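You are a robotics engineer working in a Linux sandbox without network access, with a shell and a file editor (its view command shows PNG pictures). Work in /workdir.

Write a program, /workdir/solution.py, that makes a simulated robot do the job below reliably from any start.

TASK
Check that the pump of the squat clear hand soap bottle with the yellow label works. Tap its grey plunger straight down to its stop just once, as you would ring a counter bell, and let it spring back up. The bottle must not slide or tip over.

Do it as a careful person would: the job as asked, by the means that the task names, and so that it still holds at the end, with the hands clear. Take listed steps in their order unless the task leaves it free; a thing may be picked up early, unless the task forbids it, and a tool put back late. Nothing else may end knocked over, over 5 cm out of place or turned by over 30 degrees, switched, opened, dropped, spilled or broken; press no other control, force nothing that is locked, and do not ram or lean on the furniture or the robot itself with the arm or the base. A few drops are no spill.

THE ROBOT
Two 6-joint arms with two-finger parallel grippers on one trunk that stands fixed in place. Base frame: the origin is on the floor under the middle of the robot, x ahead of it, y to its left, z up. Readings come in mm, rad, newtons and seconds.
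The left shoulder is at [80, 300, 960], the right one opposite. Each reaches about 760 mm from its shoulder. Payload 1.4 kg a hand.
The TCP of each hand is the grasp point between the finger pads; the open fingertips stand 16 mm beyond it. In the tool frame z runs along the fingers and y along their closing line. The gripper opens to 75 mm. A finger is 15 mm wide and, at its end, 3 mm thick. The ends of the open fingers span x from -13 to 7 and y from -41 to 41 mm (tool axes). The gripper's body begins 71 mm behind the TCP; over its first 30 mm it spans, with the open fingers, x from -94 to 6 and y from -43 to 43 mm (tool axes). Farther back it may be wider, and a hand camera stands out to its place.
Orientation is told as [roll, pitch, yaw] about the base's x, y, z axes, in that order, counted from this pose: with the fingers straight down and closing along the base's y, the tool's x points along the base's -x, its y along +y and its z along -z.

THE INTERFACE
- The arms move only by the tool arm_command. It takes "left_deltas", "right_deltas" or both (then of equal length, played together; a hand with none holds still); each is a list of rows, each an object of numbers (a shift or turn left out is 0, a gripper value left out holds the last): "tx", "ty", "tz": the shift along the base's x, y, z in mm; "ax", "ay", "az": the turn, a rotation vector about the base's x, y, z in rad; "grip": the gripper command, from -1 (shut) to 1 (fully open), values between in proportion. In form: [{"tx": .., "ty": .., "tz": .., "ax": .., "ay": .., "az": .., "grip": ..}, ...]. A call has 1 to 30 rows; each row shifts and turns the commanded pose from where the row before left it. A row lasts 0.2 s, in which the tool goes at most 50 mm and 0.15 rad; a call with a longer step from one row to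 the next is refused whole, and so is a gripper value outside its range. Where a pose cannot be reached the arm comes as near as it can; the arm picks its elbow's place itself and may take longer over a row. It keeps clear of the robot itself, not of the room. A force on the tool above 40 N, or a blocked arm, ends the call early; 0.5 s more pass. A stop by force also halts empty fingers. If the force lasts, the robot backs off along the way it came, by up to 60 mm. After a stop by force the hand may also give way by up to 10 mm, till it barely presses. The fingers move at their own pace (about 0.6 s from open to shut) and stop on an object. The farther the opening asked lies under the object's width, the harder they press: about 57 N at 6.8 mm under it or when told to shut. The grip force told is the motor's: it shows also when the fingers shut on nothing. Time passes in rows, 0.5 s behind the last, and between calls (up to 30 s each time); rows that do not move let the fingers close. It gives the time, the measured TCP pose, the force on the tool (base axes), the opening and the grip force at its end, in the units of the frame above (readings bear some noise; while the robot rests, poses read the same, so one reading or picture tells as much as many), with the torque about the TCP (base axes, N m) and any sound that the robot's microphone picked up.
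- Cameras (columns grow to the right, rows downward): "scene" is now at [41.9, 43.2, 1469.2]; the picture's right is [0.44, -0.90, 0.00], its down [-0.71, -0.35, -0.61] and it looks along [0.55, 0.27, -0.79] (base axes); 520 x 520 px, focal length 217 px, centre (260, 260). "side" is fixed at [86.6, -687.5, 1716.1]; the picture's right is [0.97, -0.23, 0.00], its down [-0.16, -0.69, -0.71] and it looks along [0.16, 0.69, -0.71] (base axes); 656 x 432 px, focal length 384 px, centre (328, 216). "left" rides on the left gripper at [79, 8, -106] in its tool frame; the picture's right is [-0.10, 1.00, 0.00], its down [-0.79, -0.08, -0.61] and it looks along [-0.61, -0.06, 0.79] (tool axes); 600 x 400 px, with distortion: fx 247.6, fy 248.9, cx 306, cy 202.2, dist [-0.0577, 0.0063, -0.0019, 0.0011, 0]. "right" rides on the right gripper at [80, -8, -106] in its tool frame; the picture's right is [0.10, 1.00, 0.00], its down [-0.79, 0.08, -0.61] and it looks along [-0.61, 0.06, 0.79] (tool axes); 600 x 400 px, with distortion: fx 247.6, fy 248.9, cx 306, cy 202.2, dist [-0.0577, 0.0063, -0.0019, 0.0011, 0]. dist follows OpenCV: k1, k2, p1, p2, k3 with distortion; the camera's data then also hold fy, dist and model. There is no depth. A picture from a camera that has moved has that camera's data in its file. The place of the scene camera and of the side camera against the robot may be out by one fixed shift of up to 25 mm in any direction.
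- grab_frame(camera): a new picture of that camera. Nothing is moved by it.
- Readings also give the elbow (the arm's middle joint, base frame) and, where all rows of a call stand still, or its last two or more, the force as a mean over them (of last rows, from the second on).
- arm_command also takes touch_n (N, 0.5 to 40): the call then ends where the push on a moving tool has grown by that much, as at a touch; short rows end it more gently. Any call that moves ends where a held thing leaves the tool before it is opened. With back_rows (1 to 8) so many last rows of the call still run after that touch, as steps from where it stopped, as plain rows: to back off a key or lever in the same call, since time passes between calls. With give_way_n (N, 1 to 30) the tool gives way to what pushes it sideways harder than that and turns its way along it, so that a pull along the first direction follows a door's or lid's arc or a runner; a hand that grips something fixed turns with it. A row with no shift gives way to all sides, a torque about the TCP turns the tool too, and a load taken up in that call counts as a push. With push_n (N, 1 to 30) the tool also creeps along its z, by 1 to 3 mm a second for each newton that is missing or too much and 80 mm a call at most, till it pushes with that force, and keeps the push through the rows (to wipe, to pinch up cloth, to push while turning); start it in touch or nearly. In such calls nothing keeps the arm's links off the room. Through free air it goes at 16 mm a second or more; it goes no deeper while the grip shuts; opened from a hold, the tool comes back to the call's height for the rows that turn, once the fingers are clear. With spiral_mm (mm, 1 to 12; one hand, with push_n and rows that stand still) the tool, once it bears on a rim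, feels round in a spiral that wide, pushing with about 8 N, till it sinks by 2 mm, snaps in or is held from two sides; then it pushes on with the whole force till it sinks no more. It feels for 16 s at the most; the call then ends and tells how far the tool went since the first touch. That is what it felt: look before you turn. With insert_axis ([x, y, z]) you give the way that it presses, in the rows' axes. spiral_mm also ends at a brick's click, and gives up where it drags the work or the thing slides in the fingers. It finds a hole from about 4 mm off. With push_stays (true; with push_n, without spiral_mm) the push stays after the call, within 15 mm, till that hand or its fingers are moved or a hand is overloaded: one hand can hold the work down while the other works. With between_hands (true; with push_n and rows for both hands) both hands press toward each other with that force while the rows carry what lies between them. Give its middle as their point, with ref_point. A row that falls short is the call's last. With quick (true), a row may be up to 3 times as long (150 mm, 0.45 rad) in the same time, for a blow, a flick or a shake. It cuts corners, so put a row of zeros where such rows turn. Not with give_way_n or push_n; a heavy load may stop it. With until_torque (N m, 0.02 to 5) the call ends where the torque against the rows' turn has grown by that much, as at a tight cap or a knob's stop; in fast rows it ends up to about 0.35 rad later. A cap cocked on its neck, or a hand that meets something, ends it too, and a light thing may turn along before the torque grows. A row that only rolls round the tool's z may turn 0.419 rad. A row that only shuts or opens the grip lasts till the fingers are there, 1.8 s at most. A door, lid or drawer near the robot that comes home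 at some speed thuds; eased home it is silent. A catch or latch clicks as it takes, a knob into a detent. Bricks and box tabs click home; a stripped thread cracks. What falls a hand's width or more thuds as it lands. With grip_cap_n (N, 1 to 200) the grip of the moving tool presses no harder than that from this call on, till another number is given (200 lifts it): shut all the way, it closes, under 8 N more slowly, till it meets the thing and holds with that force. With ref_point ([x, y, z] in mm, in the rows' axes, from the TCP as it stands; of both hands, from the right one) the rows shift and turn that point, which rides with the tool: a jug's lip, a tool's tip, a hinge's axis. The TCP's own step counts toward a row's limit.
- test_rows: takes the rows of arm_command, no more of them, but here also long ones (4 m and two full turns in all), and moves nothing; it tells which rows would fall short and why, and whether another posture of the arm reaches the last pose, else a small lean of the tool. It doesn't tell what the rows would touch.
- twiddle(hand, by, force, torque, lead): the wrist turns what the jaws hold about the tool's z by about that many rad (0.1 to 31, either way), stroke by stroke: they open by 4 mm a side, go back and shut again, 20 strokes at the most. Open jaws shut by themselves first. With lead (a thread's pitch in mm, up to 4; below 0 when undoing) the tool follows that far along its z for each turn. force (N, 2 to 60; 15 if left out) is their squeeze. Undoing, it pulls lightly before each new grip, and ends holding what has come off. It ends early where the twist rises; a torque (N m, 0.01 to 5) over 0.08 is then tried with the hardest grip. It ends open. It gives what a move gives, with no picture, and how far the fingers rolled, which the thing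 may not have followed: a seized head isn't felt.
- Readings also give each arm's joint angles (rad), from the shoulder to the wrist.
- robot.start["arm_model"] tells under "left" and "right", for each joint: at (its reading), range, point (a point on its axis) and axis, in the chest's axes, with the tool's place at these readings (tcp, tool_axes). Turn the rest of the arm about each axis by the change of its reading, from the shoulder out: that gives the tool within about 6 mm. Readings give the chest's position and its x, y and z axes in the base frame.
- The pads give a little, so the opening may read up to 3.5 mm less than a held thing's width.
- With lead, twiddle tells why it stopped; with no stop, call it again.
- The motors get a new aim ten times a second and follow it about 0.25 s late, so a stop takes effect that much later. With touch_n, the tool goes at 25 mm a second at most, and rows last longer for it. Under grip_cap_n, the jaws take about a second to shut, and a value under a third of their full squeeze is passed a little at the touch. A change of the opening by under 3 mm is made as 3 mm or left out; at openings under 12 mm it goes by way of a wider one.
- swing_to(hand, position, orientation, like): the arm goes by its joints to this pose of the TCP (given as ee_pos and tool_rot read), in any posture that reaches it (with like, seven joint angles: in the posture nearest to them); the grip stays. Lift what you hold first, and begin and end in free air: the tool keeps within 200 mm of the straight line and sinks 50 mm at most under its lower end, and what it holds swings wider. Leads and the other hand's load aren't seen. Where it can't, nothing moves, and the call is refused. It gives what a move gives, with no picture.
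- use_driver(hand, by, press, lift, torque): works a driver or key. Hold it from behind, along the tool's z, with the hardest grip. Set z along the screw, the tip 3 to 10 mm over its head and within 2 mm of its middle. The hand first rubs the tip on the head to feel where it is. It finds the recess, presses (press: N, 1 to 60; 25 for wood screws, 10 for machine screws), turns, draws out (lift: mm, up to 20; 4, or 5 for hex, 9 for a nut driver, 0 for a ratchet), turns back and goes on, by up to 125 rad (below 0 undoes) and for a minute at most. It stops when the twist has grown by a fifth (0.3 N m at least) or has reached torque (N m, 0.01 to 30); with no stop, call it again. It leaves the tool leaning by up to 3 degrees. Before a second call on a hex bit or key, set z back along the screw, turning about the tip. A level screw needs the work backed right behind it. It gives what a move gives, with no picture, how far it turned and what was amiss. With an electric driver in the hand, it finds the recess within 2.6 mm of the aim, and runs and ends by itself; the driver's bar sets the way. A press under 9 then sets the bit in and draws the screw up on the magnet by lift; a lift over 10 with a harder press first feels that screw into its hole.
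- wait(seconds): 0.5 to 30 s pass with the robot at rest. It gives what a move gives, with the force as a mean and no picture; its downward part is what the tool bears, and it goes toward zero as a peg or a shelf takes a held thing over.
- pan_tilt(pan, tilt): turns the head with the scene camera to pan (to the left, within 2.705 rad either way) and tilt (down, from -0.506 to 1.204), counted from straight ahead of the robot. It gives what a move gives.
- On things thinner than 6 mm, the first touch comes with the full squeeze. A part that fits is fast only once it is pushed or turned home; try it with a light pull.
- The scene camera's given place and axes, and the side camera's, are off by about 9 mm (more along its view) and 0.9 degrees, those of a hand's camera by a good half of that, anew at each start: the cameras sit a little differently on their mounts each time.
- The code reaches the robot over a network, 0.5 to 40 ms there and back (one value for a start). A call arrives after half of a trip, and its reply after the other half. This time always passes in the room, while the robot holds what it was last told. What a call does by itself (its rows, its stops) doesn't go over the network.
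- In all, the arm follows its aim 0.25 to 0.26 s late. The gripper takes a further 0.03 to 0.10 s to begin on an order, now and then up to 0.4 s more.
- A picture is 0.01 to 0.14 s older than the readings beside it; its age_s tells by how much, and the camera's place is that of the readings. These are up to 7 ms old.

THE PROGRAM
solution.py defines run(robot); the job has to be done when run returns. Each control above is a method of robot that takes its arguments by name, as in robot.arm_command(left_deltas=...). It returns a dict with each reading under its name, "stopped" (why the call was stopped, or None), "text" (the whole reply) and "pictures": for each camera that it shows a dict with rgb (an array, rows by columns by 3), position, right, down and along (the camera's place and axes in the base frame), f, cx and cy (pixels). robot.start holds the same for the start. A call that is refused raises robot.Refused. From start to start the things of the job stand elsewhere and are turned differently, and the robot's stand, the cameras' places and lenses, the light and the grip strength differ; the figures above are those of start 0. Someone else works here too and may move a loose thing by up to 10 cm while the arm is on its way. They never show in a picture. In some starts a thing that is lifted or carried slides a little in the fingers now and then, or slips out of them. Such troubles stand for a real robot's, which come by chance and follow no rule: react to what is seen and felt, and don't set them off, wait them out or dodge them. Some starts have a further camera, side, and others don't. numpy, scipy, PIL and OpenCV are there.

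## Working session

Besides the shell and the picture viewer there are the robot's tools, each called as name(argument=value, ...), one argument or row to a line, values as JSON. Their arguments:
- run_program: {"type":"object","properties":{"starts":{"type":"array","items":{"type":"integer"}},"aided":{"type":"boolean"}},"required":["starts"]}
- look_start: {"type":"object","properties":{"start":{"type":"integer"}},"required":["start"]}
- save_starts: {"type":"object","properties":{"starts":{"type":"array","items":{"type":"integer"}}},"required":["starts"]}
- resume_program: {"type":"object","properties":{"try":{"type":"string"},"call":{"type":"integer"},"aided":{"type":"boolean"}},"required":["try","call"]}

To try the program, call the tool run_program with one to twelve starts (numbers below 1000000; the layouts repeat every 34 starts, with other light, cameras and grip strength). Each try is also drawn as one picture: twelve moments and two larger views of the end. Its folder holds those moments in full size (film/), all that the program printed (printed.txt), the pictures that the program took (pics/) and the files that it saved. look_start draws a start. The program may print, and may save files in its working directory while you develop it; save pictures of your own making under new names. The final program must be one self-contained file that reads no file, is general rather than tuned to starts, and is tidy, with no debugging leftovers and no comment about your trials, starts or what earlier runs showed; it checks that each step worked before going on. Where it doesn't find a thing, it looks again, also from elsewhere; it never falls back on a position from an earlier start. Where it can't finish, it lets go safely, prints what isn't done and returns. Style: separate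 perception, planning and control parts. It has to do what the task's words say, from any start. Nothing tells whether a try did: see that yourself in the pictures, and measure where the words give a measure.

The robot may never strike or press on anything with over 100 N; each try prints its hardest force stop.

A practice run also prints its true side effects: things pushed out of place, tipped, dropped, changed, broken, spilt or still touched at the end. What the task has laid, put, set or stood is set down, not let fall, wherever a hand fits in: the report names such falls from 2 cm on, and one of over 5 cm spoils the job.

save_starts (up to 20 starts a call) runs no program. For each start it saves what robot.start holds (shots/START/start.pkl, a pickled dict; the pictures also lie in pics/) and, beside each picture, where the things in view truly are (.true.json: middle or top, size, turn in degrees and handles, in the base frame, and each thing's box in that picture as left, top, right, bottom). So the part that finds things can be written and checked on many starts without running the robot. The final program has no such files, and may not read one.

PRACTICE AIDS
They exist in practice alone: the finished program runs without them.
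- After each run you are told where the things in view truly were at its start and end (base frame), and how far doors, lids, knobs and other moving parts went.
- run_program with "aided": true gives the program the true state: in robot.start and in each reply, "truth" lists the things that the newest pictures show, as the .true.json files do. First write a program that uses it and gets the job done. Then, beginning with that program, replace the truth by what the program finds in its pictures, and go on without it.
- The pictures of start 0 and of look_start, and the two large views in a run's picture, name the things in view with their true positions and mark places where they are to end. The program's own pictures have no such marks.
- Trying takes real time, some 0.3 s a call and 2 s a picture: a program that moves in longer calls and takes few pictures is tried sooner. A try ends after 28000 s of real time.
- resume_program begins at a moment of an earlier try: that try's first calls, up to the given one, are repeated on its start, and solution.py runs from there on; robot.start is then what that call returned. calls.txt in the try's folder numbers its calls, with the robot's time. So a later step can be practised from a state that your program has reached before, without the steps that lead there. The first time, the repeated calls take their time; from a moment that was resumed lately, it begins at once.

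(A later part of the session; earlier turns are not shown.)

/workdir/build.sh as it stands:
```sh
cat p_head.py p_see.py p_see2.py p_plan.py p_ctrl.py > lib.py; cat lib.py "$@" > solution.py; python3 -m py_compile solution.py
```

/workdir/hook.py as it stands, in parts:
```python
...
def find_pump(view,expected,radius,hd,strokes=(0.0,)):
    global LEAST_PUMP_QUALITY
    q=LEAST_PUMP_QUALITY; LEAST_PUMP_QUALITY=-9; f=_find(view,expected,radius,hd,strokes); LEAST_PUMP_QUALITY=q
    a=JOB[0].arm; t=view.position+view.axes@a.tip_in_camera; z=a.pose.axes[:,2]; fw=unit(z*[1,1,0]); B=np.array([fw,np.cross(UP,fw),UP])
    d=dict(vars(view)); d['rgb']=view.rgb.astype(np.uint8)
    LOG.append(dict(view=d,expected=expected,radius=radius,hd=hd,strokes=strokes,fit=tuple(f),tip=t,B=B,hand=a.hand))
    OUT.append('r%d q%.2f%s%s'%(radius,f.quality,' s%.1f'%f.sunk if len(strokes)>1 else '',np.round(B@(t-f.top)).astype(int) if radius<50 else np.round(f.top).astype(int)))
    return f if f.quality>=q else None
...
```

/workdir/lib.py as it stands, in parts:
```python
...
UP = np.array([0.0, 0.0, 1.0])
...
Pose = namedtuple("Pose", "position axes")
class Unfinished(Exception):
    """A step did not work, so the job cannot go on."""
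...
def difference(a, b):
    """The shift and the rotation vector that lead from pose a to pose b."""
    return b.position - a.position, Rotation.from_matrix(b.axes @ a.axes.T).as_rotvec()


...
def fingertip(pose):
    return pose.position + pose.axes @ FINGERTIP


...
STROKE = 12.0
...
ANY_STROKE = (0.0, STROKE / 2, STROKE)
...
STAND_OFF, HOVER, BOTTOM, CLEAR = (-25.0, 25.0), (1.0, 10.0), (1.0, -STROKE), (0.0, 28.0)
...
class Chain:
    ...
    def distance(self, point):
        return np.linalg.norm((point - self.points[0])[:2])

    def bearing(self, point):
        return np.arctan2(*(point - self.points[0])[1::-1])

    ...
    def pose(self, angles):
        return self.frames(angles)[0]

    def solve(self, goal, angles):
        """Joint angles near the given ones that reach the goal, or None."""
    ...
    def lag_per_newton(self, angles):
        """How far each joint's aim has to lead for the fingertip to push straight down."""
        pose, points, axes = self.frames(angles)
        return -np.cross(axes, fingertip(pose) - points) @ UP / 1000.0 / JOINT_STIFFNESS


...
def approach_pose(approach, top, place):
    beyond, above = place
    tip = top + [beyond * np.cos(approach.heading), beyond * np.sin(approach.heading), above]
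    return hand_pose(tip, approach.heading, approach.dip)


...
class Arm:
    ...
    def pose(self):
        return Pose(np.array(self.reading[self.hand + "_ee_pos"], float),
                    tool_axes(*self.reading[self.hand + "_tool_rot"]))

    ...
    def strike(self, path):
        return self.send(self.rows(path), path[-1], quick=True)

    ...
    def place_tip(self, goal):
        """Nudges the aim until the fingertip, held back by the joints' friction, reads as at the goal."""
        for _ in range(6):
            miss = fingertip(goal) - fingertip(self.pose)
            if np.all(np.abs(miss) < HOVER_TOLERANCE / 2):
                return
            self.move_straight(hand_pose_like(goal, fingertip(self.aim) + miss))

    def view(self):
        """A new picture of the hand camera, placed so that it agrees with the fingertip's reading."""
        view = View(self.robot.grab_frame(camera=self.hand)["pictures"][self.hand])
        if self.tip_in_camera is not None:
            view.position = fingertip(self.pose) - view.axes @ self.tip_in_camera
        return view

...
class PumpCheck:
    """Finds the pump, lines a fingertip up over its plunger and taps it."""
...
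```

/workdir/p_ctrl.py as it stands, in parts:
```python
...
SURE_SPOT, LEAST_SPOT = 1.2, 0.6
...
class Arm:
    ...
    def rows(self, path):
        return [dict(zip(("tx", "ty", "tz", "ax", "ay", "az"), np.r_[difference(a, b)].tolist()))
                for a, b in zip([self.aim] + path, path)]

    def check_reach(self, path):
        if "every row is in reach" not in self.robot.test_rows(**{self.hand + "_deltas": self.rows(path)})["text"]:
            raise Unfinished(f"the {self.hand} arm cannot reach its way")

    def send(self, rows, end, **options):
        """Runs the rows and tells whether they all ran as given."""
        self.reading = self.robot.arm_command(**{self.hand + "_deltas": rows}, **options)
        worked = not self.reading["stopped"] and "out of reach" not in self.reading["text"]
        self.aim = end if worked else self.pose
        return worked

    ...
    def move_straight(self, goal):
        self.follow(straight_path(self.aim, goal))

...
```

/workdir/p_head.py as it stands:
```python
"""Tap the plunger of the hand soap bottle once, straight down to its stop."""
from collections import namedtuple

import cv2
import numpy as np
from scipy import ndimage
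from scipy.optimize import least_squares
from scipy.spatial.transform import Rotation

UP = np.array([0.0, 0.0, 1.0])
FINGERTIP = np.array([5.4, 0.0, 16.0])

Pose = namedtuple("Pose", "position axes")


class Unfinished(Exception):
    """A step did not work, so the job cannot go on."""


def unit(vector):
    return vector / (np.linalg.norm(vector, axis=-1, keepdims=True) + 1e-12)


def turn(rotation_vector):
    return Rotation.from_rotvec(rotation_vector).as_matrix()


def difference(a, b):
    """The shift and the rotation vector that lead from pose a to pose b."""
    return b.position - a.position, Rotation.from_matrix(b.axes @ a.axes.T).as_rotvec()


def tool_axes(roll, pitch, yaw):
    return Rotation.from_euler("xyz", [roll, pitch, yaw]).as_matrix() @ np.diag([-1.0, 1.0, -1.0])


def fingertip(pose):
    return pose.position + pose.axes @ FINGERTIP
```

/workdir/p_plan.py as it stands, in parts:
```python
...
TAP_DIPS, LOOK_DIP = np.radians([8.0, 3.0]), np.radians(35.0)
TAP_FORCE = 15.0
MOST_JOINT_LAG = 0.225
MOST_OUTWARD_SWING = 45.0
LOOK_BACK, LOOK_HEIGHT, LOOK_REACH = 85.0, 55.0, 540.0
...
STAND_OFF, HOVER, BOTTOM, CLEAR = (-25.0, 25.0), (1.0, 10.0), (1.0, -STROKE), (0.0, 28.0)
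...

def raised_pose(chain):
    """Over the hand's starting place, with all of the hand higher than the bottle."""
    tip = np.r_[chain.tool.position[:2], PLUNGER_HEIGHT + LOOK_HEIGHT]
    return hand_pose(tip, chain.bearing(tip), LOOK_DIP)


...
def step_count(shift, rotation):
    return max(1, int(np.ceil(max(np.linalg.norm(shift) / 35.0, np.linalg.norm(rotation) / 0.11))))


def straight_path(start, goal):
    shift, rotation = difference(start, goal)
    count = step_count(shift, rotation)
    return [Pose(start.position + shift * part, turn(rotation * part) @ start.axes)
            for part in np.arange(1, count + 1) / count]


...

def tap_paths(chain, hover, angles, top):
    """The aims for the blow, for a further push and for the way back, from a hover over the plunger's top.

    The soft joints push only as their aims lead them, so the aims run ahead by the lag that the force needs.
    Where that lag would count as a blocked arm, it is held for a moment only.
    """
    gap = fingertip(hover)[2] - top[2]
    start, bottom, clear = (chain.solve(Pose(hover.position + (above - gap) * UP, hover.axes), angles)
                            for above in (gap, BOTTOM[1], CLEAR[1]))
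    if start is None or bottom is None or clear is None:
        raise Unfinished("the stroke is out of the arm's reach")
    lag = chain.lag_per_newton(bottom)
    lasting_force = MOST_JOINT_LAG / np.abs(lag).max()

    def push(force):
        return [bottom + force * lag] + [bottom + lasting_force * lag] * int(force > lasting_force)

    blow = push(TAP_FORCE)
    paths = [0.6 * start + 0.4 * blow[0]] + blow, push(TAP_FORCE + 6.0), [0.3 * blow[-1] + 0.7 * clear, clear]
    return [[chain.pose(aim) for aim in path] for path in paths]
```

```bash
cd /workdir && cat p_ctrl.py && cat hook.py && cat e8.py
```

```text
# ----------------------------------------------------------------- control

SURE_SPOT, LEAST_SPOT = 1.2, 0.6
HEAD_TURNS = ((0.0, 0.8), (0.45, 0.9), (-0.45, 0.9))


class Arm:
    """Moves one arm and keeps track of its commanded pose, which the rows count from."""

    def __init__(self, robot, hand):
        self.robot, self.hand = robot, hand
        self.chain = Chain(robot.start, hand)
        self.reading = robot.start
        self.aim = self.pose
        self.open_views = [View(robot.start["pictures"][hand])] if hand in robot.start["pictures"] else []
        self.tip_in_camera = None

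    @property
    def pose(self):
        return Pose(np.array(self.reading[self.hand + "_ee_pos"], float),
                    tool_axes(*self.reading[self.hand + "_tool_rot"]))

    @property
    def angles(self):
        return np.array(self.reading[self.hand + "_joint angles"])[self.chain.joints]

    def rows(self, path):
        return [dict(zip(("tx", "ty", "tz", "ax", "ay", "az"), np.r_[difference(a, b)].tolist()))
                for a, b in zip([self.aim] + path, path)]

    def check_reach(self, path):
        if "every row is in reach" not in self.robot.test_rows(**{self.hand + "_deltas": self.rows(path)})["text"]:
            raise Unfinished(f"the {self.hand} arm cannot reach its way")

    def send(self, rows, end, **options):
        """Runs the rows and tells whether they all ran as given."""
        self.reading = self.robot.arm_command(**{self.hand + "_deltas": rows}, **options)
        worked = not self.reading["stopped"] and "out of reach" not in self.reading["text"]
        self.aim = end if worked else self.pose
        return worked

    def strike(self, path):
        return self.send(self.rows(path), path[-1], quick=True)

    def follow(self, path):
        for first in range(0, len(path), 30):
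            part = path[first:first + 30]
            self.check_reach(part)
            if not self.send(self.rows(part), part[-1]):
                raise Unfinished(f"the {self.hand} arm was stopped on its way")

    def move_straight(self, goal):
        self.follow(straight_path(self.aim, goal))

    def move_by_joints(self, goal):
        start = self.chain.solve(self.aim, self.angles)
        end = None if start is None else self.chain.solve(goal, start)
        if end is None:
            raise Unfinished(f"the {self.hand} arm has no posture for its goal")
        self.follow(joint_path(self.chain, start, end))

    def place_tip(self, goal):
        """Nudges the aim until the fingertip, held back by the joints' friction, reads as at the goal."""
        for _ in range(6):
            miss = fingertip(goal) - fingertip(self.pose)
            if np.all(np.abs(miss) < HOVER_TOLERANCE / 2):
                return
            self.move_straight(hand_pose_like(goal, fingertip(self.aim) + miss))

    def view(self):
        """A new picture of the hand camera, placed so that it agrees with the fingertip's reading."""
        view = View(self.robot.grab_frame(camera=self.hand)["pictures"][self.hand])
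        if self.tip_in_camera is not None:
            view.position = fingertip(self.pose) - view.axes @ self.tip_in_camera
        return view

    def ready_fingers(self):
        """Finds the open fingers in the hand camera and then shuts them. Tells whether they are ready."""
        if self.tip_in_camera is None:
            self.open_views.append(self.view())
            self.tip_in_camera = find_fingertip(self.open_views, self.pose)
            if self.tip_in_camera is not None:
                self.send([{"grip": -1.0}], self.aim)
                if self.reading[self.hand + "_opening"] > 3.0:
                    raise Unfinished("the fingers did not shut")
        return self.tip_in_camera is not None


class PumpCheck:
    """Finds the pump, lines a fingertip up over its plunger and taps it."""

    def __init__(self, robot):
        self.robot = robot
        self.arms = {hand: Arm(robot, hand) for hand in ("left", "right")}
        self.arm = None
        self.approach = None
        self.top = None
        self.is_near = False

    def perform(self):
        for guess in self.guesses():
            self.top = guess
            for _ in range(4):
                if not self.look():
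                    break
                seen_at = self.top
                if self.line_up() and self.tap():
                    return self.check_bottle(seen_at)
                self.back_off()
        raise Unfinished("the pump was not found within reach, so it was not tapped")

    def guesses(self):
        """Places where the plunger may be. When they run out, the head looks again and then the hands search."""
        far_cameras = [name for name in ("scene", "side") if name in self.robot.start["pictures"]]
        yield from best_spots([View(self.robot.start["pictures"][name]) for name in far_cameras], SURE_SPOT)[:1]
        for least_score in (SURE_SPOT, LEAST_SPOT):
            self.withdraw()
            views = []
            for pan, tilt in HEAD_TURNS:
                self.robot.pan_tilt(pan=pan, tilt=tilt)
                views.append(View(self.robot.grab_frame(camera="scene")["pictures"]["scene"]))
            views += [View(self.robot.grab_frame(camera=name)["pictures"][name]) for name in far_cameras[1:]]
            yield from best_spots(views, least_score)[:2]
        yield from search_places()

    def plan(self):
        """Chooses the approach to the plunger's present place, and brings out the hand for it."""
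        self.approach = choose_approach({hand: arm.chain for hand, arm in self.arms.items()},
                                        {hand: arm.chain.tool.position for hand, arm in self.arms.items()},
                                        self.top, self.arm and self.arm.hand)
        if self.approach is not None and self.arms[self.approach.hand] is not self.arm:
            self.withdraw()
            self.arm = self.arms[self.approach.hand]
            self.arm.move_straight(raised_pose(self.arm.chain))
        return self.approach is not None

    def look(self):
        """Finds the pump with a hand camera, and follows it until it is seen from the start of its approach."""
        is_seen = False
        for _ in range(5):
            if not self.plan():
                return False
            goal = look_pose(self.arm.chain, self.approach, self.top)
            shift, rotation = difference(self.arm.aim, goal)
            if is_seen and np.linalg.norm(shift) < 45.0 and np.linalg.norm(rotation) < 0.2:
                return True
            self.arm.move_by_joints(goal)
            pump = self.arm.ready_fingers() and find_pump(self.arm.view(), self.top, 160.0, 45.0)
            if not pump:
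                return False
            self.top, is_seen = pump.top, True
        return False

    def line_up(self):
        """Brings the fingertip over the plunger by what the hand camera shows. False if the pump is lost."""
        arm, self.is_near = self.arm, True
        arm.move_straight(approach_pose(self.approach, self.top, STAND_OFF))
        for _ in range(8):
            pump = find_pump(arm.view(), self.top, 30.0, 25.0)
            if pump is None:
                return False
            self.top = pump.top
            self.approach = fit_to_reach(arm.chain, self.approach, self.top, arm.angles)
            goal = approach_pose(self.approach, self.top, HOVER)
            if np.all(np.abs(fingertip(goal) - fingertip(arm.pose)) < HOVER_TOLERANCE):
                return True
            arm.place_tip(goal)
        return False

    def tap(self):
        """One stroke down and straight up again. False if the finger went past the plunger."""
        arm = self.arm
        blow, further, back = tap_paths(arm.chain, arm.pose, arm.angles, self.top)
        arm.check_reach(blow + back)
        if arm.strike(blow) and self.top[2] - fingertip(arm.pose)[2] < STROKE - 2.0:
            arm.strike(further)
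        depth, view = self.top[2] - fingertip(arm.pose)[2], arm.view()
        if not arm.strike(back):
            raise Unfinished("the hand was stopped on its way up from the plunger")
        if depth > STROKE + 25.0:
            return False
        pump = find_pump(view, self.top, 20.0, 15.0, ANY_STROKE)
        stroke = depth if pump is None else pump.sunk
        if stroke < STROKE - 2.0:
            raise Unfinished(f"the plunger went down only {stroke:.0f} mm, and it may be tapped just once")
        print("The plunger went down to its stop.")
        return True

    def check_bottle(self, seen_at):
        self.back_off()
        pump = find_pump(self.arm.view(), seen_at, 60.0, 30.0, ANY_STROKE)
        if pump is None:
            raise Unfinished("after the tap, the bottle is not seen standing in its place")
        if pump.sunk > 3.0:
            raise Unfinished("the plunger did not spring back up")
        if np.linalg.norm((pump.top - seen_at)[:2]) > 15.0:
            raise Unfinished("the bottle seems to have slid")
        print("It sprang back up, and the bottle stands where it stood.")

    def back_off(self):
        """Lifts the fingertip off the pump and goes back to where the hand looked from."""
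        if self.is_near:
            arm = self.arm
            lift = self.top[2] + CLEAR[1] - fingertip(arm.aim)[2]
            if lift > 3.0:
                arm.move_straight(Pose(arm.aim.position + lift * UP, arm.aim.axes))
            arm.move_straight(look_pose(arm.chain, self.approach, self.top))
            self.is_near = False

    def withdraw(self):
        if self.arm is not None:
            self.back_off()
            self.arm.move_by_joints(raised_pose(self.arm.chain))
            self.arm = None


def run(robot):
    check = PumpCheck(robot)
    for step in (check.perform, check.withdraw):
        try:
            step()
        except (Unfinished, robot.Refused) as problem:
            print("Not done:", problem)


import pickle
np.set_printoptions(suppress=True,precision=1,linewidth=200)
_run,_find,_strike,_init,_send=run,find_pump,Arm.strike,PumpCheck.__init__,Arm.send
LOG=[];JOB=[];OUT=[]
def init(self,robot): _init(self,robot); JOB.append(self)
PumpCheck.__init__=init
def find_pump(view,expected,radius,hd,strokes=(0.0,)):
    global LEAST_PUMP_QUALITY
    q=LEAST_PUMP_QUALITY; LEAST_PUMP_QUALITY=-9; f=_find(view,expected,radius,hd,strokes); LEAST_PUMP_QUALITY=q
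    a=JOB[0].arm; t=view.position+view.axes@a.tip_in_camera; z=a.pose.axes[:,2]; fw=unit(z*[1,1,0]); B=np.array([fw,np.cross(UP,fw),UP])
    d=dict(vars(view)); d['rgb']=view.rgb.astype(np.uint8)
    LOG.append(dict(view=d,expected=expected,radius=radius,hd=hd,strokes=strokes,fit=tuple(f),tip=t,B=B,hand=a.hand))
    OUT.append('r%d q%.2f%s%s'%(radius,f.quality,' s%.1f'%f.sunk if len(strokes)>1 else '',np.round(B@(t-f.top)).astype(int) if radius<50 else np.round(f.top).astype(int)))
    return f if f.quality>=q else None
def strike(self,path):
    p=fingertip(self.pose); t=self.reading['clock']; ok=_strike(self,path); r=self.reading
    if fingertip(self.pose)[2]<JOB[0].top[2]: OUT.append('HIT %s hd%.0f n%d d%.1f xy%s Fz%.0f'%(self.hand[0],np.degrees(JOB[0].approach.heading),len(path),JOB[0].top[2]-fingertip(self.pose)[2],(fingertip(self.pose)-p)[:2],r[self.hand+'_ft_force'][2]))
    else: OUT.append('up %.2fs'%(r['clock']-t))
    return ok
Arm.strike=strike
def send(self,rows,end,**o):
    ok=_send(self,rows,end,**o); x=[l for l in self.reading['text'].split('\n') if 'leant' in l or 'stopped' in l or 'reach' in l or 'sound' in l or 'heard' in l]
    if x: OUT.append(str(x))
    return ok
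Arm.send=send
def run(robot):
    try: _run(robot)
    finally: print(' | '.join(OUT)); pickle.dump(LOG,open('log.pkl','wb'))

def thing(r,n): return [t for t in r['truth'] if n in t['name']][0]
def tap(self):
    np.set_printoptions(suppress=True,precision=2,linewidth=200)
    a=self.arm; c=a.chain; a.view(); hd0=self.approach.heading; shown=False
    for dip in (3,10):
      a.move_straight(approach_pose(self.approach,self.top,(0,22)))
      self.approach=self.approach._replace(heading=hd0+.75*(c.bearing(self.top)-hd0),dip=np.radians(dip))
      assert self.line_up(); goal=approach_pose(self.approach,self.top,HOVER); a.view()
      for D,fr,quick in ((30,(.4,1),1),(50,(.4,1),1),(70,(.4,1),1),(90,(.4,1),1),(70,(.3,.65,1),0),(100,(.25,.5,.75,1),0),(100,(.4,1,1,1),1)):
        hover=a.pose; gap=fingertip(hover)[2]-self.top[2]
        start,bottom,clear=(c.solve(Pose(hover.position+(ab-gap)*UP,hover.axes),a.angles) for ab in(gap,-12,18))
        lag=c.lag_per_newton(bottom); F=D/np.linalg.norm(difference(c.pose(bottom),c.pose(bottom+10*lag))[0])*10; pk=bottom+lag*F
        qs=[start+f*(pk-start) for f in fr]; t0=a.reading['clock']; P=[c.pose(q) for q in qs]; q0=a.angles
        ok=a.send(a.rows(P),P[-1],quick=bool(quick)); r=a.reading
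        print(dip,D,len(fr),quick,'F%.1f'%F,ok,'dt%.1f'%(r['clock']-t0),'d%.0f'%(self.top[2]-fingertip(a.pose)[2]),thing(r,'pump')['now'],'cmd',(pk-q0)[1:4],'moved',(a.angles-q0)[1:4],'F',r['left_ft_force'],r['left_moment'])
        if not ok and not shown: shown=True; print([l for l in r['text'].split('\n') if not l.startswith(('left_','right_','chest','head'))])
        a.strike([c.pose(.4*(qs[-1] if ok else bottom)+.6*clear),c.pose(clear)]); a.place_tip(goal)
    raise Unfinished('end')
PumpCheck.tap=tap
```

```bash
cd /workdir && cat p_see.py && cat p_see2.py
```

```text
# -------------------------------------------------------------- perception

# The end of an open finger as its hand camera sees it, in tool axes.
FINGER_OUTLINE = np.array([[-25.2, 37.5, -8.0], [-6.4, 37.5, 16.0], [5.4, 37.5, 16.0],
                           [5.4, 40.3, 16.0], [6.6, 43.5, -8.0]])
# The pump as a turned shape: radius and depth under its top, for head, stem, neck and collar.
PUMP_PROFILE = np.array([[12.0, 0.0], [12.0, 8.8], [3.5, 8.8], [3.5, 31.3], [7.8, 31.3], [8.9, 37.9],
                         [15.1, 41.6], [15.1, 56.1]])
STROKE = 12.0
PLUNGER_HEIGHT = 910.0 + 174.0   # a kitchen counter and the bottle on it
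ANY_STROKE = (0.0, STROKE / 2, STROKE)
CAMERA_TILT_DOUBT = np.radians(4.0)
LEAST_PUMP_QUALITY = 0.5

# top: the middle of the plunger's top when it is up; sunk: how far the plunger is down.
Sighting = namedtuple("Sighting", "top axes sunk quality")


def grid(*axes):
    return np.stack(np.meshgrid(*axes, indexing="ij"), axis=-1).reshape(-1, len(axes))


def sample(image, pixels):
    return ndimage.map_coordinates(image, [pixels[..., 1], pixels[..., 0]], order=1, mode="nearest")


class View:
    """A picture and the camera that took it."""

    def __init__(self, picture):
        self.rgb = np.asarray(picture["rgb"], np.float32)
        self.position = np.array(picture["position"], float)
        self.axes = Rotation.from_matrix(np.array([picture[k] for k in ("right", "down", "along")]).T).as_matrix()
        self.focal = np.array([picture["f"], picture.get("fy", picture["f"])])
        self.centre = np.array([picture["cx"], picture["cy"]])
        self.distortion = picture.get("dist", np.zeros(5))

    def local(self, points):
        return (points - self.position) @ self.axes

    def pixels(self, local):
        """Where points, given in the camera's axes, show in the picture."""
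        k1, k2, p1, p2, k3 = self.distortion
        x, y = np.moveaxis(np.clip(local[..., :2] / np.maximum(local[..., 2:], 1.0), -2.0, 2.0), -1, 0)
        square = x * x + y * y
        gain = 1 + square * (k1 + square * (k2 + square * k3))
        bent = np.stack([x * gain + 2 * p1 * x * y + p2 * (square + 2 * x * x),
                         y * gain + 2 * p2 * x * y + p1 * (square + 2 * y * y)], axis=-1)
        return bent * self.focal + self.centre

    def project(self, points):
        return self.pixels(self.local(points))

    def holds(self, pixels, margin=2):
        return np.all((pixels >= margin) & (pixels < np.array(self.rgb.shape[1::-1]) - 1 - margin), axis=-1)

    def tones(self, blur):
        """Brightness and two colour differences, on a log scale so that the light's strength drops out."""
        mix = np.array([[1 / 3, 1 / 3, 1 / 3], [1.0, 0.0, -1.0], [-0.5, 1.0, -0.5]], np.float32)
        return np.log(cv2.GaussianBlur(self.rgb, (0, 0), blur) + 10.0) @ mix.T


def find_fingertip(views, pose):
    """The shut fingers' tip in the hand camera's axes, or None.

    The views all show the open fingers, the last one at the given pose.
    """
    view = views[-1]
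    grey = cv2.GaussianBlur(np.mean([v.rgb.mean(axis=2) for v in views], axis=0), (0, 0), 0.6)
    points, tangents = [], []
    for side in (1, -1):
        corners = FINGER_OUTLINE * [1, side, 1]
        for a, b, count in zip(corners, corners[1:], (8, 4, 2, 10)):
            points += [a + (b - a) * (i + 0.5) / count for i in range(count)]
            tangents += [side * unit(b - a)] * count
    points = view.local(pose.position + np.array(points) @ pose.axes.T)
    along = view.pixels(points + np.array(tangents) @ pose.axes.T @ view.axes) - view.pixels(points)
    outward = unit(along[:, ::-1] * [1, -1])
    shift = np.zeros(3)
    for step, count, width in ((1.2, 12, 1.5), (0.25, 6, 1.0)):
        shifts = shift + grid(*[np.arange(-count, count + 1) * step] * 3) * [1, 1, 2]
        pixels = view.pixels(points + shifts[:, None])
        outside, inside = sample(grey, pixels + width * outward), sample(grey, pixels - width * outward)
        contrast = (outside - inside) / (outside + inside + 10.0)
        best = contrast.mean(axis=1).argmax()
        shift = shifts[best]
    if np.mean(contrast[best] > 0.04) < 0.8:
        return None
    return view.local(fingertip(pose)) + shift


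def pump_profile(sunk):
    return PUMP_PROFILE + [0.0, sunk] * (np.arange(len(PUMP_PROFILE)) < 3)[:, None]


def pump_outline(eye, sunk):
    """Points of the pump's outline and their outward normals, seen from eye, in the pump's own axes."""
    profile = pump_profile(sunk)
    towards, distance = np.arctan2(eye[1], eye[0]), np.linalg.norm(eye[:2])
    marks = [(radius, depth, angle, 0, 1, 0) for radius, depth in profile
             for angle in np.linspace(0, 2 * np.pi, int(4 * radius), endpoint=False)]
    for (r0, d0), (r1, d1) in zip(profile, profile[1:]):
        count = int((d1 - d0) / 1.5)
        slope = (r1 - r0) / max(d1 - d0, 1e-6)
        cosine = (r0 - slope * (d0 + eye[2])) / distance
        if count and abs(cosine) < 1:
            marks += [(r0 + (r1 - r0) * part, d0 + (d1 - d0) * part, side * np.arccos(cosine), slope, 0, -1)
                      for part in (np.arange(count) + 0.5) / count for side in (1, -1)]
    radius, depth, angle, out, around, up = np.array(marks).T[..., None]
    radial = np.c_[np.cos(towards + angle), np.sin(towards + angle), 0 * angle]
    points = radius * radial - depth * UP
    rays = unit(points - eye)
    normals = unit(np.cross(out * radial + around * np.cross(UP, radial) + up * UP, rays))
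    points, rays, normals = np.r_[points, points], np.r_[rays, rays], np.r_[normals, -normals]
    passing = (points + 0.3 * normals)[:, None] + np.arange(-30, 30, 0.5)[:, None] * rays[:, None]
    solid = np.interp(-passing[..., 2], profile[:, 1] + 1e-6 * np.arange(len(profile)), profile[:, 0], 0.0, 0.0)
    free = np.all(np.linalg.norm(passing[..., :2], axis=-1) >= solid, axis=1)
    return points[free], normals[free]


def pump_walls(eye, sunk):
    """Points inside the smooth upright walls that face eye, in the pump's own axes."""
    profile = pump_profile(sunk)
    front = unit(eye * [1, 1, 0])
    return np.array([np.sqrt(r * r - y * y) * front + y * np.cross(UP, front) - depth * UP
                     for (r, d0), (_, d1) in zip(profile[::2], profile[1::2])
                     for depth in np.arange(d0 + 3, d1 - 2.5) for y in np.arange(2 - r, r - 2)])


def edge_maps(tones):
    """Per pixel: the edge's strength (0 to 1) times the cosine and the sine of twice its angle, and its level part."""
    gx, gy = (cv2.Sobel(tones, cv2.CV_32F, *order, scale=1 / 8) for order in ((1, 0), (0, 1)))
    xx, yy, xy = (np.sum(a * b, axis=2) for a, b in ((gx, gx), (gy, gy), (gx, gy)))
    return np.dstack([xx - yy, 2 * xy, yy]) / (xx + yy + 0.025 ** 2)[..., None]


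def pump_templates(eye, sunk):
    """For each sideways lean: weights for the edge maps on a 1 mm grid, and the top's place in them.

    They ask for edges along the outline and for no level edges on the smooth walls.
    """
    outline, normals = pump_outline(eye, sunk)
    walls = pump_walls(eye, sunk)

    def flat(points, lean):
        rays = points - eye
        seen = eye + rays * (eye[0] / np.linalg.norm(rays[:, :2], axis=1, keepdims=True))
        return np.c_[seen[:, 1] + lean * seen[:, 2], -seen[:, 2]]

    for lean in CAMERA_TILT_DOUBT * np.arange(-2, 3):
        x, y = unit(flat(outline + 0.1 * normals, lean) - flat(outline, lean)).T
        weights = np.r_[np.c_[x * x - y * y, 2 * x * y, 0 * x] / len(outline),
                        np.tile([0, 0, -0.5 / len(walls)], (len(walls), 1))]
        spots = np.round(flat(np.r_[outline, walls], lean)).astype(int)
        top = 2 - np.minimum(spots.min(axis=0), 0)
        template = np.zeros((*(spots.max(axis=0) + top + 3)[::-1], 3), np.float32)
        np.add.at(template, tuple((spots + top).T[::-1]), weights)
        yield lean, cv2.GaussianBlur(template, (0, 0), 0.6), top


def pump_candidates(view, expected, radius, height_doubt, sunk):
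    """Likely places of the pump, best first, from the picture unrolled at a range of distances."""
    offset = expected - view.position
    middle, bearing = max(np.linalg.norm(offset[:2]), 80.0), np.arctan2(offset[1], offset[0])
    found = []
    for distance in np.exp(np.arange(np.log(max(middle - radius, 80.0)), np.log(middle + radius), 0.05)):
        half = int(min(radius, distance)) + 25
        angles = bearing - np.arange(-half, half + 1) / distance
        heights = expected[2] + np.arange(height_doubt + 15, -height_doubt - 90, -1.0)
        wall = np.stack(np.broadcast_arrays(view.position[0] + distance * np.cos(angles),
                                            view.position[1] + distance * np.sin(angles), heights[:, None]), axis=-1)
        pixels = view.project(wall).astype(np.float32)
        tones = view.tones(max(0.8, 0.6 * view.focal[0] / distance))
        edges = edge_maps(cv2.remap(tones, pixels, None, cv2.INTER_LINEAR))
        edges[~view.holds(pixels, 4)] = (0.0, 0.0, 0.1)
        for lean, template, (left, above) in pump_templates(np.array([distance, 0.0, -offset[2]]), sunk):
            _, score, _, (column, row) = cv2.minMaxLoc(cv2.matchTemplate(edges, template, cv2.TM_CCORR))
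            top = wall[row + above, column + left]
            found.append(Sighting(top, turn(lean * unit((top - view.position) * [1, 1, 0])), sunk, score))
    return sorted(found, key=lambda sighting: -sighting.quality)


def nearest_edges(tones, pixels, across, reach):
    """How far each pixel lies from the likeliest edge along its line; NaN where there is none."""
    steps = np.arange(-reach - 1, reach + 1.1, 0.25)
    lines = pixels[:, None] + steps[:, None] * across[:, None]
    values = np.stack([sample(tones[..., i], lines) for i in range(3)], axis=-1)
    slopes = np.linalg.norm(values[:, 4:] - values[:, :-4], axis=-1)
    slope, steps = slopes[:, 1:-1], steps[3:-3]
    peaks = (slope > slopes[:, 2:]) & (slope >= slopes[:, :-2]) & (slope > 0.02)
    merit = peaks * np.sqrt(slope) * np.exp(-(steps / reach) ** 2)
    return np.where(peaks.any(axis=1), steps[merit.argmax(axis=1)], np.nan)


def fit_pump(view, tones, guess, stroke_doubt):
    """Draws the pump's outline onto the picture's edges.

    The quality is the share of the outline that lies on an edge, less for edges across the smooth walls.
    """
    state = np.r_[guess.top, Rotation.from_matrix(guess.axes).as_rotvec()[:2], guess.sunk]
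    prior = np.r_[0.0, 0.0, guess.sunk]
    doubt = np.r_[CAMERA_TILT_DOUBT, CAMERA_TILT_DOUBT, stroke_doubt]

    def place(points, x):
        return view.project(x[:3] + points @ turn([x[3], x[4], 0.0]).T)

    for reach in (4.0, 3.0, 2.0, 2.0):
        eye, sunk = (view.position - state[:3]) @ turn([*state[3:5], 0.0]), state[5]
        if np.linalg.norm(eye[:2]) < 50 or abs(sunk - STROKE / 2) > STROKE:
            return guess._replace(quality=0.0)
        points, normals = pump_outline(eye, sunk)
        pixels = place(points, state)
        across = unit(place(points + 0.1 * normals, state) - pixels)
        gaps = nearest_edges(tones, pixels, across, reach)
        shown = view.holds(pixels, 3)
        used = shown & np.isfinite(gaps)
        if used.mean() < 0.3:
            return guess._replace(quality=0.0)
        points, pixels, across, gaps = points[used], pixels[used], across[used], gaps[used]
        on_head = (-points[:, 2:] < pump_profile(sunk)[2, 1] + 0.1)

        def misses(x):
            moved = place(points - on_head * (x[5] - sunk) * UP, x)
            return np.r_[np.sum((moved - pixels) * across, axis=1) - gaps, 0.5 * (x[3:] - prior) / doubt]

        fit = least_squares(misses, state, loss="cauchy", f_scale=0.6, x_scale=[1, 1, 1, 0.02, 0.02, 1], max_nfev=15)
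        state = fit.x
    walls = pump_walls(eye, sunk)
    upper, lower = place(walls + 0.5 * UP, state), place(walls - 0.5 * UP, state)
    rough = (np.abs(sample(tones[..., 0], upper) - sample(tones[..., 0], lower)) > 0.05) & view.holds(lower)
    on_edge = np.sum(np.abs(fit.fun[:-3]) < 0.6) / max(shown.sum(), 0.8 * len(shown))
    return Sighting(state[:3], turn([*state[3:5], 0.0]), state[5], on_edge - 0.5 * rough.mean())


def find_pump(view, expected, radius, height_doubt, strokes=(0.0,)):
    """The best sighting of the pump near the expected place in a hand camera's view, or None."""
    tones = view.tones(0.7)
    stroke_doubt = 0.02 if len(strokes) == 1 else 3.0
    fits = [fit_pump(view, tones, guess, stroke_doubt)
            for sunk in strokes for guess in pump_candidates(view, expected, radius, height_doubt, sunk)[:6]]
    best = max(fits, key=lambda sighting: sighting.quality)
    return best if best.quality >= LEAST_PUMP_QUALITY else None


def spot_bottles(view):
    """Places of the plunger's top that a far view suggests, likeliest first, each with its score.

    From afar, head and collar are two grey dots on the warmer counter, over a body with a yellow label.
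    """
    tops = grid(np.arange(300.0, 760.0, 3.0), np.arange(-400.0, 420.0, 3.0), [PLUNGER_HEIGHT])
    tops = tops[view.holds(view.project(tops), 8)]
    rays = unit(tops - view.position)
    sides = unit(np.cross(rays, UP))
    ups = np.cross(sides, rays)
    tones = view.tones(0.8)

    def warmth(marks):
        """The warmth of colour at marks given as depth on the bottle's axis, then rightward and upward in the view."""
        return np.array([sample(tones[..., 1], view.project(tops - depth * UP + right * sides + up * ups))
                         for depth, right, up in marks])

    pump = warmth([(4, 0, 0), (4, -5, 0), (4, 5, 0), (48, 0, 0), (48, -7, 0), (48, 7, 0), (48, 0, -7)])
    around = warmth([(4, 21 * np.cos(angle), 21 * np.sin(angle)) for angle in np.linspace(0, np.pi, 7)]
                    + [(depth, side * right, 0) for depth, right in ((22, 18), (22, 30), (45, 25), (45, 35))
                       for side in (1, -1)])
    body = warmth([(depth, right, 0) for depth in (90, 110, 130, 150) for right in (-20, -10, 0, 10, 20)])
    cool, plain, warm = np.percentile(around, [20, 50, 90], axis=0)
    contrast = np.minimum(cool - pump.max(axis=0), 0.2)
    label = np.clip(body.max(axis=0) - plain, 0.0, 0.2)
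    scores = (contrast + 0.25 * label) / (0.06 + (warm - cool) + np.ptp(pump, axis=0))
    spots = []
    while len(spots) < 3 and len(tops):
        best = scores.argmax()
        spots.append((tops[best], scores[best]))
        elsewhere = np.linalg.norm(tops - tops[best], axis=1) > 80.0
        tops, scores = tops[elsewhere], scores[elsewhere]
    return spots


def best_spots(views, least_score):
    """The places that the far views suggest well enough, likeliest first and none twice."""
    places = []
    for top, score in sorted((spot for view in views for spot in spot_bottles(view)), key=lambda spot: -spot[1]):
        if score >= least_score and all(np.linalg.norm(top - place) > 80.0 for place in places):
            places.append(top)
    return places
```

```bash
cd /workdir && cat > e9.py <<'EOF'

def thing(r,n): return [t for t in r['truth'] if n in t['name']][0]
def tap(self):
    np.set_printoptions(suppress=True,precision=1,linewidth=200)
    a=self.arm; c=a.chain; a.view()
    goal=approach_pose(self.approach,self.top,HOVER)
    print(a.hand,'r',round(c.distance(self.top)),'bend',round(np.degrees(self.approach.heading-c.bearing(self.top))))
    for Fp,hold,D in ((0,0,45),(15,0,45),(15,1,45),(15,1,30),(15,0,60),(15,1,60),(18,0,45),(13,1,45)):
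        hover=a.pose; gap=fingertip(hover)[2]-self.top[2]
        start,bottom,clear=(c.solve(Pose(hover.position+(ab-gap)*UP,hover.axes),a.angles) for ab in(gap,-12,22))
        lag=c.lag_per_newton(bottom); per=np.linalg.norm(difference(c.pose(bottom),c.pose(bottom+10*lag))[0])/10
        last=bottom+lag*D/per; pk=bottom+lag*Fp if Fp else last
        qs=[start+.4*(pk-start),pk]+[pk]*hold+[last]*bool(Fp); t0=a.reading['clock']; P=[c.pose(q) for q in qs]
        ok=a.strike(P); r=a.reading; a.view(); r2=self.robot.grab_frame(camera='scene')
        b=thing(r2,'soap') if 0 else None
        print(Fp,hold,D,'Dpk%.0f Fl%.1f'%(Fp*per,D/per),ok,'dt%.1f'%(r['clock']-t0),'d%.1f'%(self.top[2]-fingertip(a.pose)[2]),thing(r,'pump')['now'],'xy',(fingertip(a.pose)-fingertip(hover))[:2],list(r['pictures']))
        a.strike([c.pose(.3*(qs[-1] if ok else bottom)+.7*clear),c.pose(clear)]); a.place_tip(goal)
    raise Unfinished('end')
PumpCheck.tap=tap
EOF
sed -i 's/; a.view(); r2=self.robot.grab_frame(camera=.scene.)//; /b=thing(r2/d' e9.py && sh build.sh e9.py && cat runs/009/*0*/calls.txt 2>/dev/null | head -40; ls runs/009 runs/009/*
```

```text
ls: cannot access 'runs/009': No such file or directory
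ls: cannot access 'runs/009/*': No such file or directory
```

run_program(
  starts=[6,1,0],
  aided=true,
)

```text
start 6: the program ran to its end; ended at 71 s after 126 calls; force stops 0; side effects: spilled 12 ml or g; something was spilt; picture: runs/014_start6/film.png
truly, at the start (base frame, mm): grey hand soap pump middle [643.0, 19.0, 1074.0], slid to -0.0 (shut 0.0, open 12.0); hand soap bottle middle [645.0, 20.0, 980.0], turned -76.0 degrees; odds drawer middle [507.0, 174.0, 748.0], slid to 0.0 (shut 0.0, open 400.0); utensil drawer middle [507.0, -373.0, 748.0], slid to 0.0 (shut 0.0, open 400.0)
truly, at the end (base frame, mm): grey hand soap pump middle [642.0, 19.0, 1074.0], slid to -0.0 (shut 0.0, open 12.0); hand soap bottle middle [645.0, 20.0, 980.0], turned -75.0 degrees; utensil drawer middle [507.0, -373.0, 748.0], slid to 0.0 (shut 0.0, open 400.0)
truly, parts that move: grey hand soap pump slides from 0 (shut) to 12 (open) mm: -0 at the start, -0 to 9.9 on the way, -0 at the end; odds drawer slides from 0 (shut) to 400 (open) mm: 0 at the start, 0 to 0 on the way, 0 at the end; utensil drawer slides from 0 (shut) to 400 (open) mm: 0 at the start, 0 to 0 on the way, 0 at the end
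left r 652 bend 48
0 0 45 Dpk0 Fl5.0 True dt1.8 d6.4 6.3 xy [ 1.6 -0.9] []
15 0 45 Dpk134 Fl5.0 True dt1.1 d8.7 7.5 xy [ 0.5 -2.7] []
15 1 45 Dpk134 Fl5.0 True dt1.5 d8.2 7.4 xy [ 1.7 -0.3] []
15 1 30 Dpk135 Fl3.3 True dt1.5 d4.3 4.5 xy [1.  0.2] []
15 0 60 Dpk135 Fl6.7 True dt1.1 d10.9 9.9 xy [ 0.1 -1.7] []
15 1 60 Dpk135 Fl6.7 True dt1.3 d11.4 9.9 xy [ 1.  -0.2] []
18 0 45 Dpk162 Fl5.0 True dt1.1 d7.4 6.4 xy [0.9 0.5] []
13 1 45 Dpk116 Fl5.0 True dt1.3 d8.3 8.1 xy [ 0.6 -1.4] []
Not done: end

start 1: the program ran to its end; ended at 57 s after 93 calls; force stops 0; side effects: spilled 12 ml or g; something was spilt; picture: runs/014_start1/film.png
truly, at the start (base frame, mm): grey hand soap pump middle [500.0, 87.0, 1074.0], slid to -0.0 (shut 0.0, open 12.0); hand soap bottle middle [499.0, 85.0, 980.0], turned 165.0 degrees; odds drawer middle [507.0, 174.0, 748.0], slid to 0.0 (shut 0.0, open 400.0); utensil drawer middle [507.0, -373.0, 748.0], slid to 0.0 (shut 0.0, open 400.0)
truly, at the end (base frame, mm): grey hand soap pump middle [500.0, 87.0, 1074.0], slid to -0.0 (shut 0.0, open 12.0); hand soap bottle middle [499.0, 85.0, 980.0], turned 165.0 degrees; utensil drawer middle [507.0, -373.0, 748.0], slid to 0.0 (shut 0.0, open 400.0)
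truly, parts that move: grey hand soap pump slides from 0 (shut) to 12 (open) mm: -0 at the start, -0 to 12 on the way, -0 at the end; odds drawer slides from 0 (shut) to 400 (open) mm: 0 at the start, 0 to 0 on the way, 0 at the end; utensil drawer slides from 0 (shut) to 400 (open) mm: 0 at the start, 0 to 0 on the way, 0 at the end
left r 488 bend 51
0 0 45 Dpk0 Fl7.5 True dt1.8 d10.6 8.5 xy [-1.2 -0.3] []
15 0 45 Dpk90 Fl7.5 True dt1.2 d11.4 9.6 xy [-0.3  2. ] []
15 1 45 Dpk89 Fl7.6 True dt1.4 d10.7 8.9 xy [0.8 0.7] []
15 1 30 Dpk89 Fl5.1 True dt1.3 d8.1 7.0 xy [ 0. -0.] []
15 0 60 Dpk89 Fl10.1 True dt1.2 d14.6 12.0 xy [0.7 0.8] []
15 1 60 Dpk89 Fl10.1 True dt1.4 d14.6 11.9 xy [-0.9  1.5] []
18 0 45 Dpk107 Fl7.5 True dt1.3 d13.0 11.3 xy [-0.5  1. ] []
13 1 45 Dpk77 Fl7.6 True dt1.3 d11.0 9.2 xy [-1.3 -0.2] []
Not done: end

start 0: the program ran to its end; ended at 63 s after 87 calls; force stops 0; side effects: spilled 12 ml or g; something was spilt; picture: runs/014_start0/film.png
truly, at the start (base frame, mm): grey hand soap pump middle [380.0, 193.0, 1074.0], slid to -0.0 (shut 0.0, open 12.0); hand soap bottle middle [378.0, 192.0, 980.0], turned 113.0 degrees; odds drawer middle [507.0, 174.0, 748.0], slid to 0.0 (shut 0.0, open 400.0); utensil drawer middle [507.0, -373.0, 748.0], slid to 0.0 (shut 0.0, open 400.0)
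truly, at the end (base frame, mm): grey hand soap pump middle [380.0, 193.0, 1074.0], slid to -0.0 (shut 0.0, open 12.0); hand soap bottle middle [378.0, 192.0, 980.0], turned 113.0 degrees; odds drawer middle [507.0, 174.0, 748.0], slid to 0.0 (shut 0.0, open 400.0)
truly, parts that move: grey hand soap pump slides from 0 (shut) to 12 (open) mm: -0 at the start, -0 to 10.6 on the way, -0 at the end; odds drawer slides from 0 (shut) to 400 (open) mm: 0 at the start, 0 to 0 on the way, 0 at the end; utensil drawer slides from 0 (shut) to 400 (open) mm: 0 at the start, 0 to 0 on the way, 0 at the end
right r 584 bend 56
0 0 45 Dpk0 Fl6.3 True dt1.7 d8.1 8.2 xy [3.5 1.9] []
15 0 45 Dpk108 Fl6.3 True dt1.1 d8.3 8.0 xy [0.8 0.3] []
15 1 45 Dpk107 Fl6.3 True dt1.4 d9.1 9.0 xy [1.4 0.8] []
15 1 30 Dpk107 Fl4.2 True dt1.4 d5.4 5.9 xy [-0.1  1.5] []
15 0 60 Dpk107 Fl8.4 True dt1.1 d11.4 10.6 xy [2.  1.8] []
15 1 60 Dpk107 Fl8.4 True dt1.6 d11.0 10.1 xy [2.1 0.7] []
18 0 45 Dpk128 Fl6.3 True dt1.1 d8.7 8.3 xy [2.1 0.1] []
13 1 45 Dpk93 Fl6.3 True dt1.3 d9.5 8.9 xy [ 2.6 -0.1] []
Not done: end
```

```bash
cd /workdir && python3 - <<'EOF'
import re
s=open('p_plan.py').read()
i=s.index('def tap_paths')
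s=s[:i]+'''def tap_paths(chain, hover, angles, top):
    """The aims for the blow and for a further push, from a hover over the plunger's top.

    The soft joints push only as their aims lead them, so the aims run ahead by the lag that the force needs.
    A long lead that lasts would count as a blocked arm, so each push eases off once it has peaked.
    """
    start = chain.solve(hover, angles)
    bottom = chain.solve(at_height(hover, top[2] - STROKE), angles)
    if start is None or bottom is None:
        raise Unfinished("the stroke is out of the arm's reach")
    lag = chain.lag_per_newton(bottom)
    lead = np.linalg.norm(difference(chain.pose(bottom), chain.pose(bottom + lag))[0])
    holding_force = min(TAP_FORCE, MOST_JOINT_LAG / np.abs(lag).max(), MOST_LEAD / lead)
    blow = [bottom + force * lag for force in (TAP_FORCE, holding_force)]
    further = [aim + FURTHER_FORCE * lag for aim in blow]
    return [[chain.pose(aim) for aim in path] for path in ([0.6 * start + 0.4 * blow[0]] + blow, further)]
'''
s=s.replace('''TAP_FORCE = 15.0
MOST_JOINT_LAG = 0.225
''','''TAP_FORCE, FURTHER_FORCE = 15.0, 4.0
MOST_JOINT_LAG, MOST_LEAD = 0.225, 72.0
''')
s=s.replace('''def raised_pose(chain):''','''def at_height(pose, height):
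    """The pose shifted straight up or down, so that the fingertip is at that height."""
    return Pose(pose.position + (height - fingertip(pose)[2]) * UP, pose.axes)


def raised_pose(chain):''')
s=s.replace('''def straight_path(start, goal):
    shift, rotation = difference(start, goal)
    count = step_count(shift, rotation)
''','''def straight_path(start, goal, pace=1.0):
    shift, rotation = difference(start, goal)
    count = step_count(shift / pace, rotation / pace)
''')
open('p_plan.py','w').write(s)
s=open('p_ctrl.py').read()
i=s.index('    def tap(self)'); j=s.index('    def check_bottle')
s=s[:i]+'''    def tap(self):
        """One stroke down and straight up again. False if the finger went past the plunger."""
        arm, hover = self.arm, self.arm.pose
        blow, further = tap_paths(arm.chain, hover, arm.angles, self.top)
        arm.check_reach(blow)
        is_whole = arm.strike(blow)
        if is_whole and self.top[2] - fingertip(arm.pose)[2] < LEAST_STROKE:
            is_whole = arm.strike(further)
        depth, view = self.top[2] - fingertip(arm.pose)[2], arm.view()
        arm.strike(straight_path(arm.aim, at_height(hover, self.top[2] + CLEAR[1]), pace=3.0))
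        if not is_whole:
            raise Unfinished("the stroke was stopped before its end was seen, and there may be just one")
        if depth > STROKE + 25.0:
            return False
        pump = find_pump(view, self.top, 20.0, 15.0, ANY_STROKE)
        stroke = depth if pump is None else pump.sunk
        if stroke < LEAST_STROKE:
            raise Unfinished(f"the plunger was seen only {stroke:.0f} mm down, and it may be tapped just once")
        print("The plunger went down.")
        return True

'''+s[j:]
s=s.replace('''            lift = self.top[2] + CLEAR[1] - fingertip(arm.aim)[2]
            if lift > 3.0:
                arm.move_straight(Pose(arm.aim.position + lift * UP, arm.aim.axes))
''','''            clear = at_height(arm.aim, self.top[2] + CLEAR[1])
            if clear.position[2] > arm.aim.position[2] + 3.0:
                arm.send(arm.rows(straight_path(arm.aim, clear)), clear)
''')
s=s.replace('''SURE_SPOT, LEAST_SPOT = 1.2, 0.6
''','''SURE_SPOT, LEAST_SPOT = 1.2, 0.6
LEAST_STROKE = STROKE - 2.5
''')
open('p_ctrl.py','w').write(s)
EOF
sh build.sh hook.py
```

```text
(no output)
```

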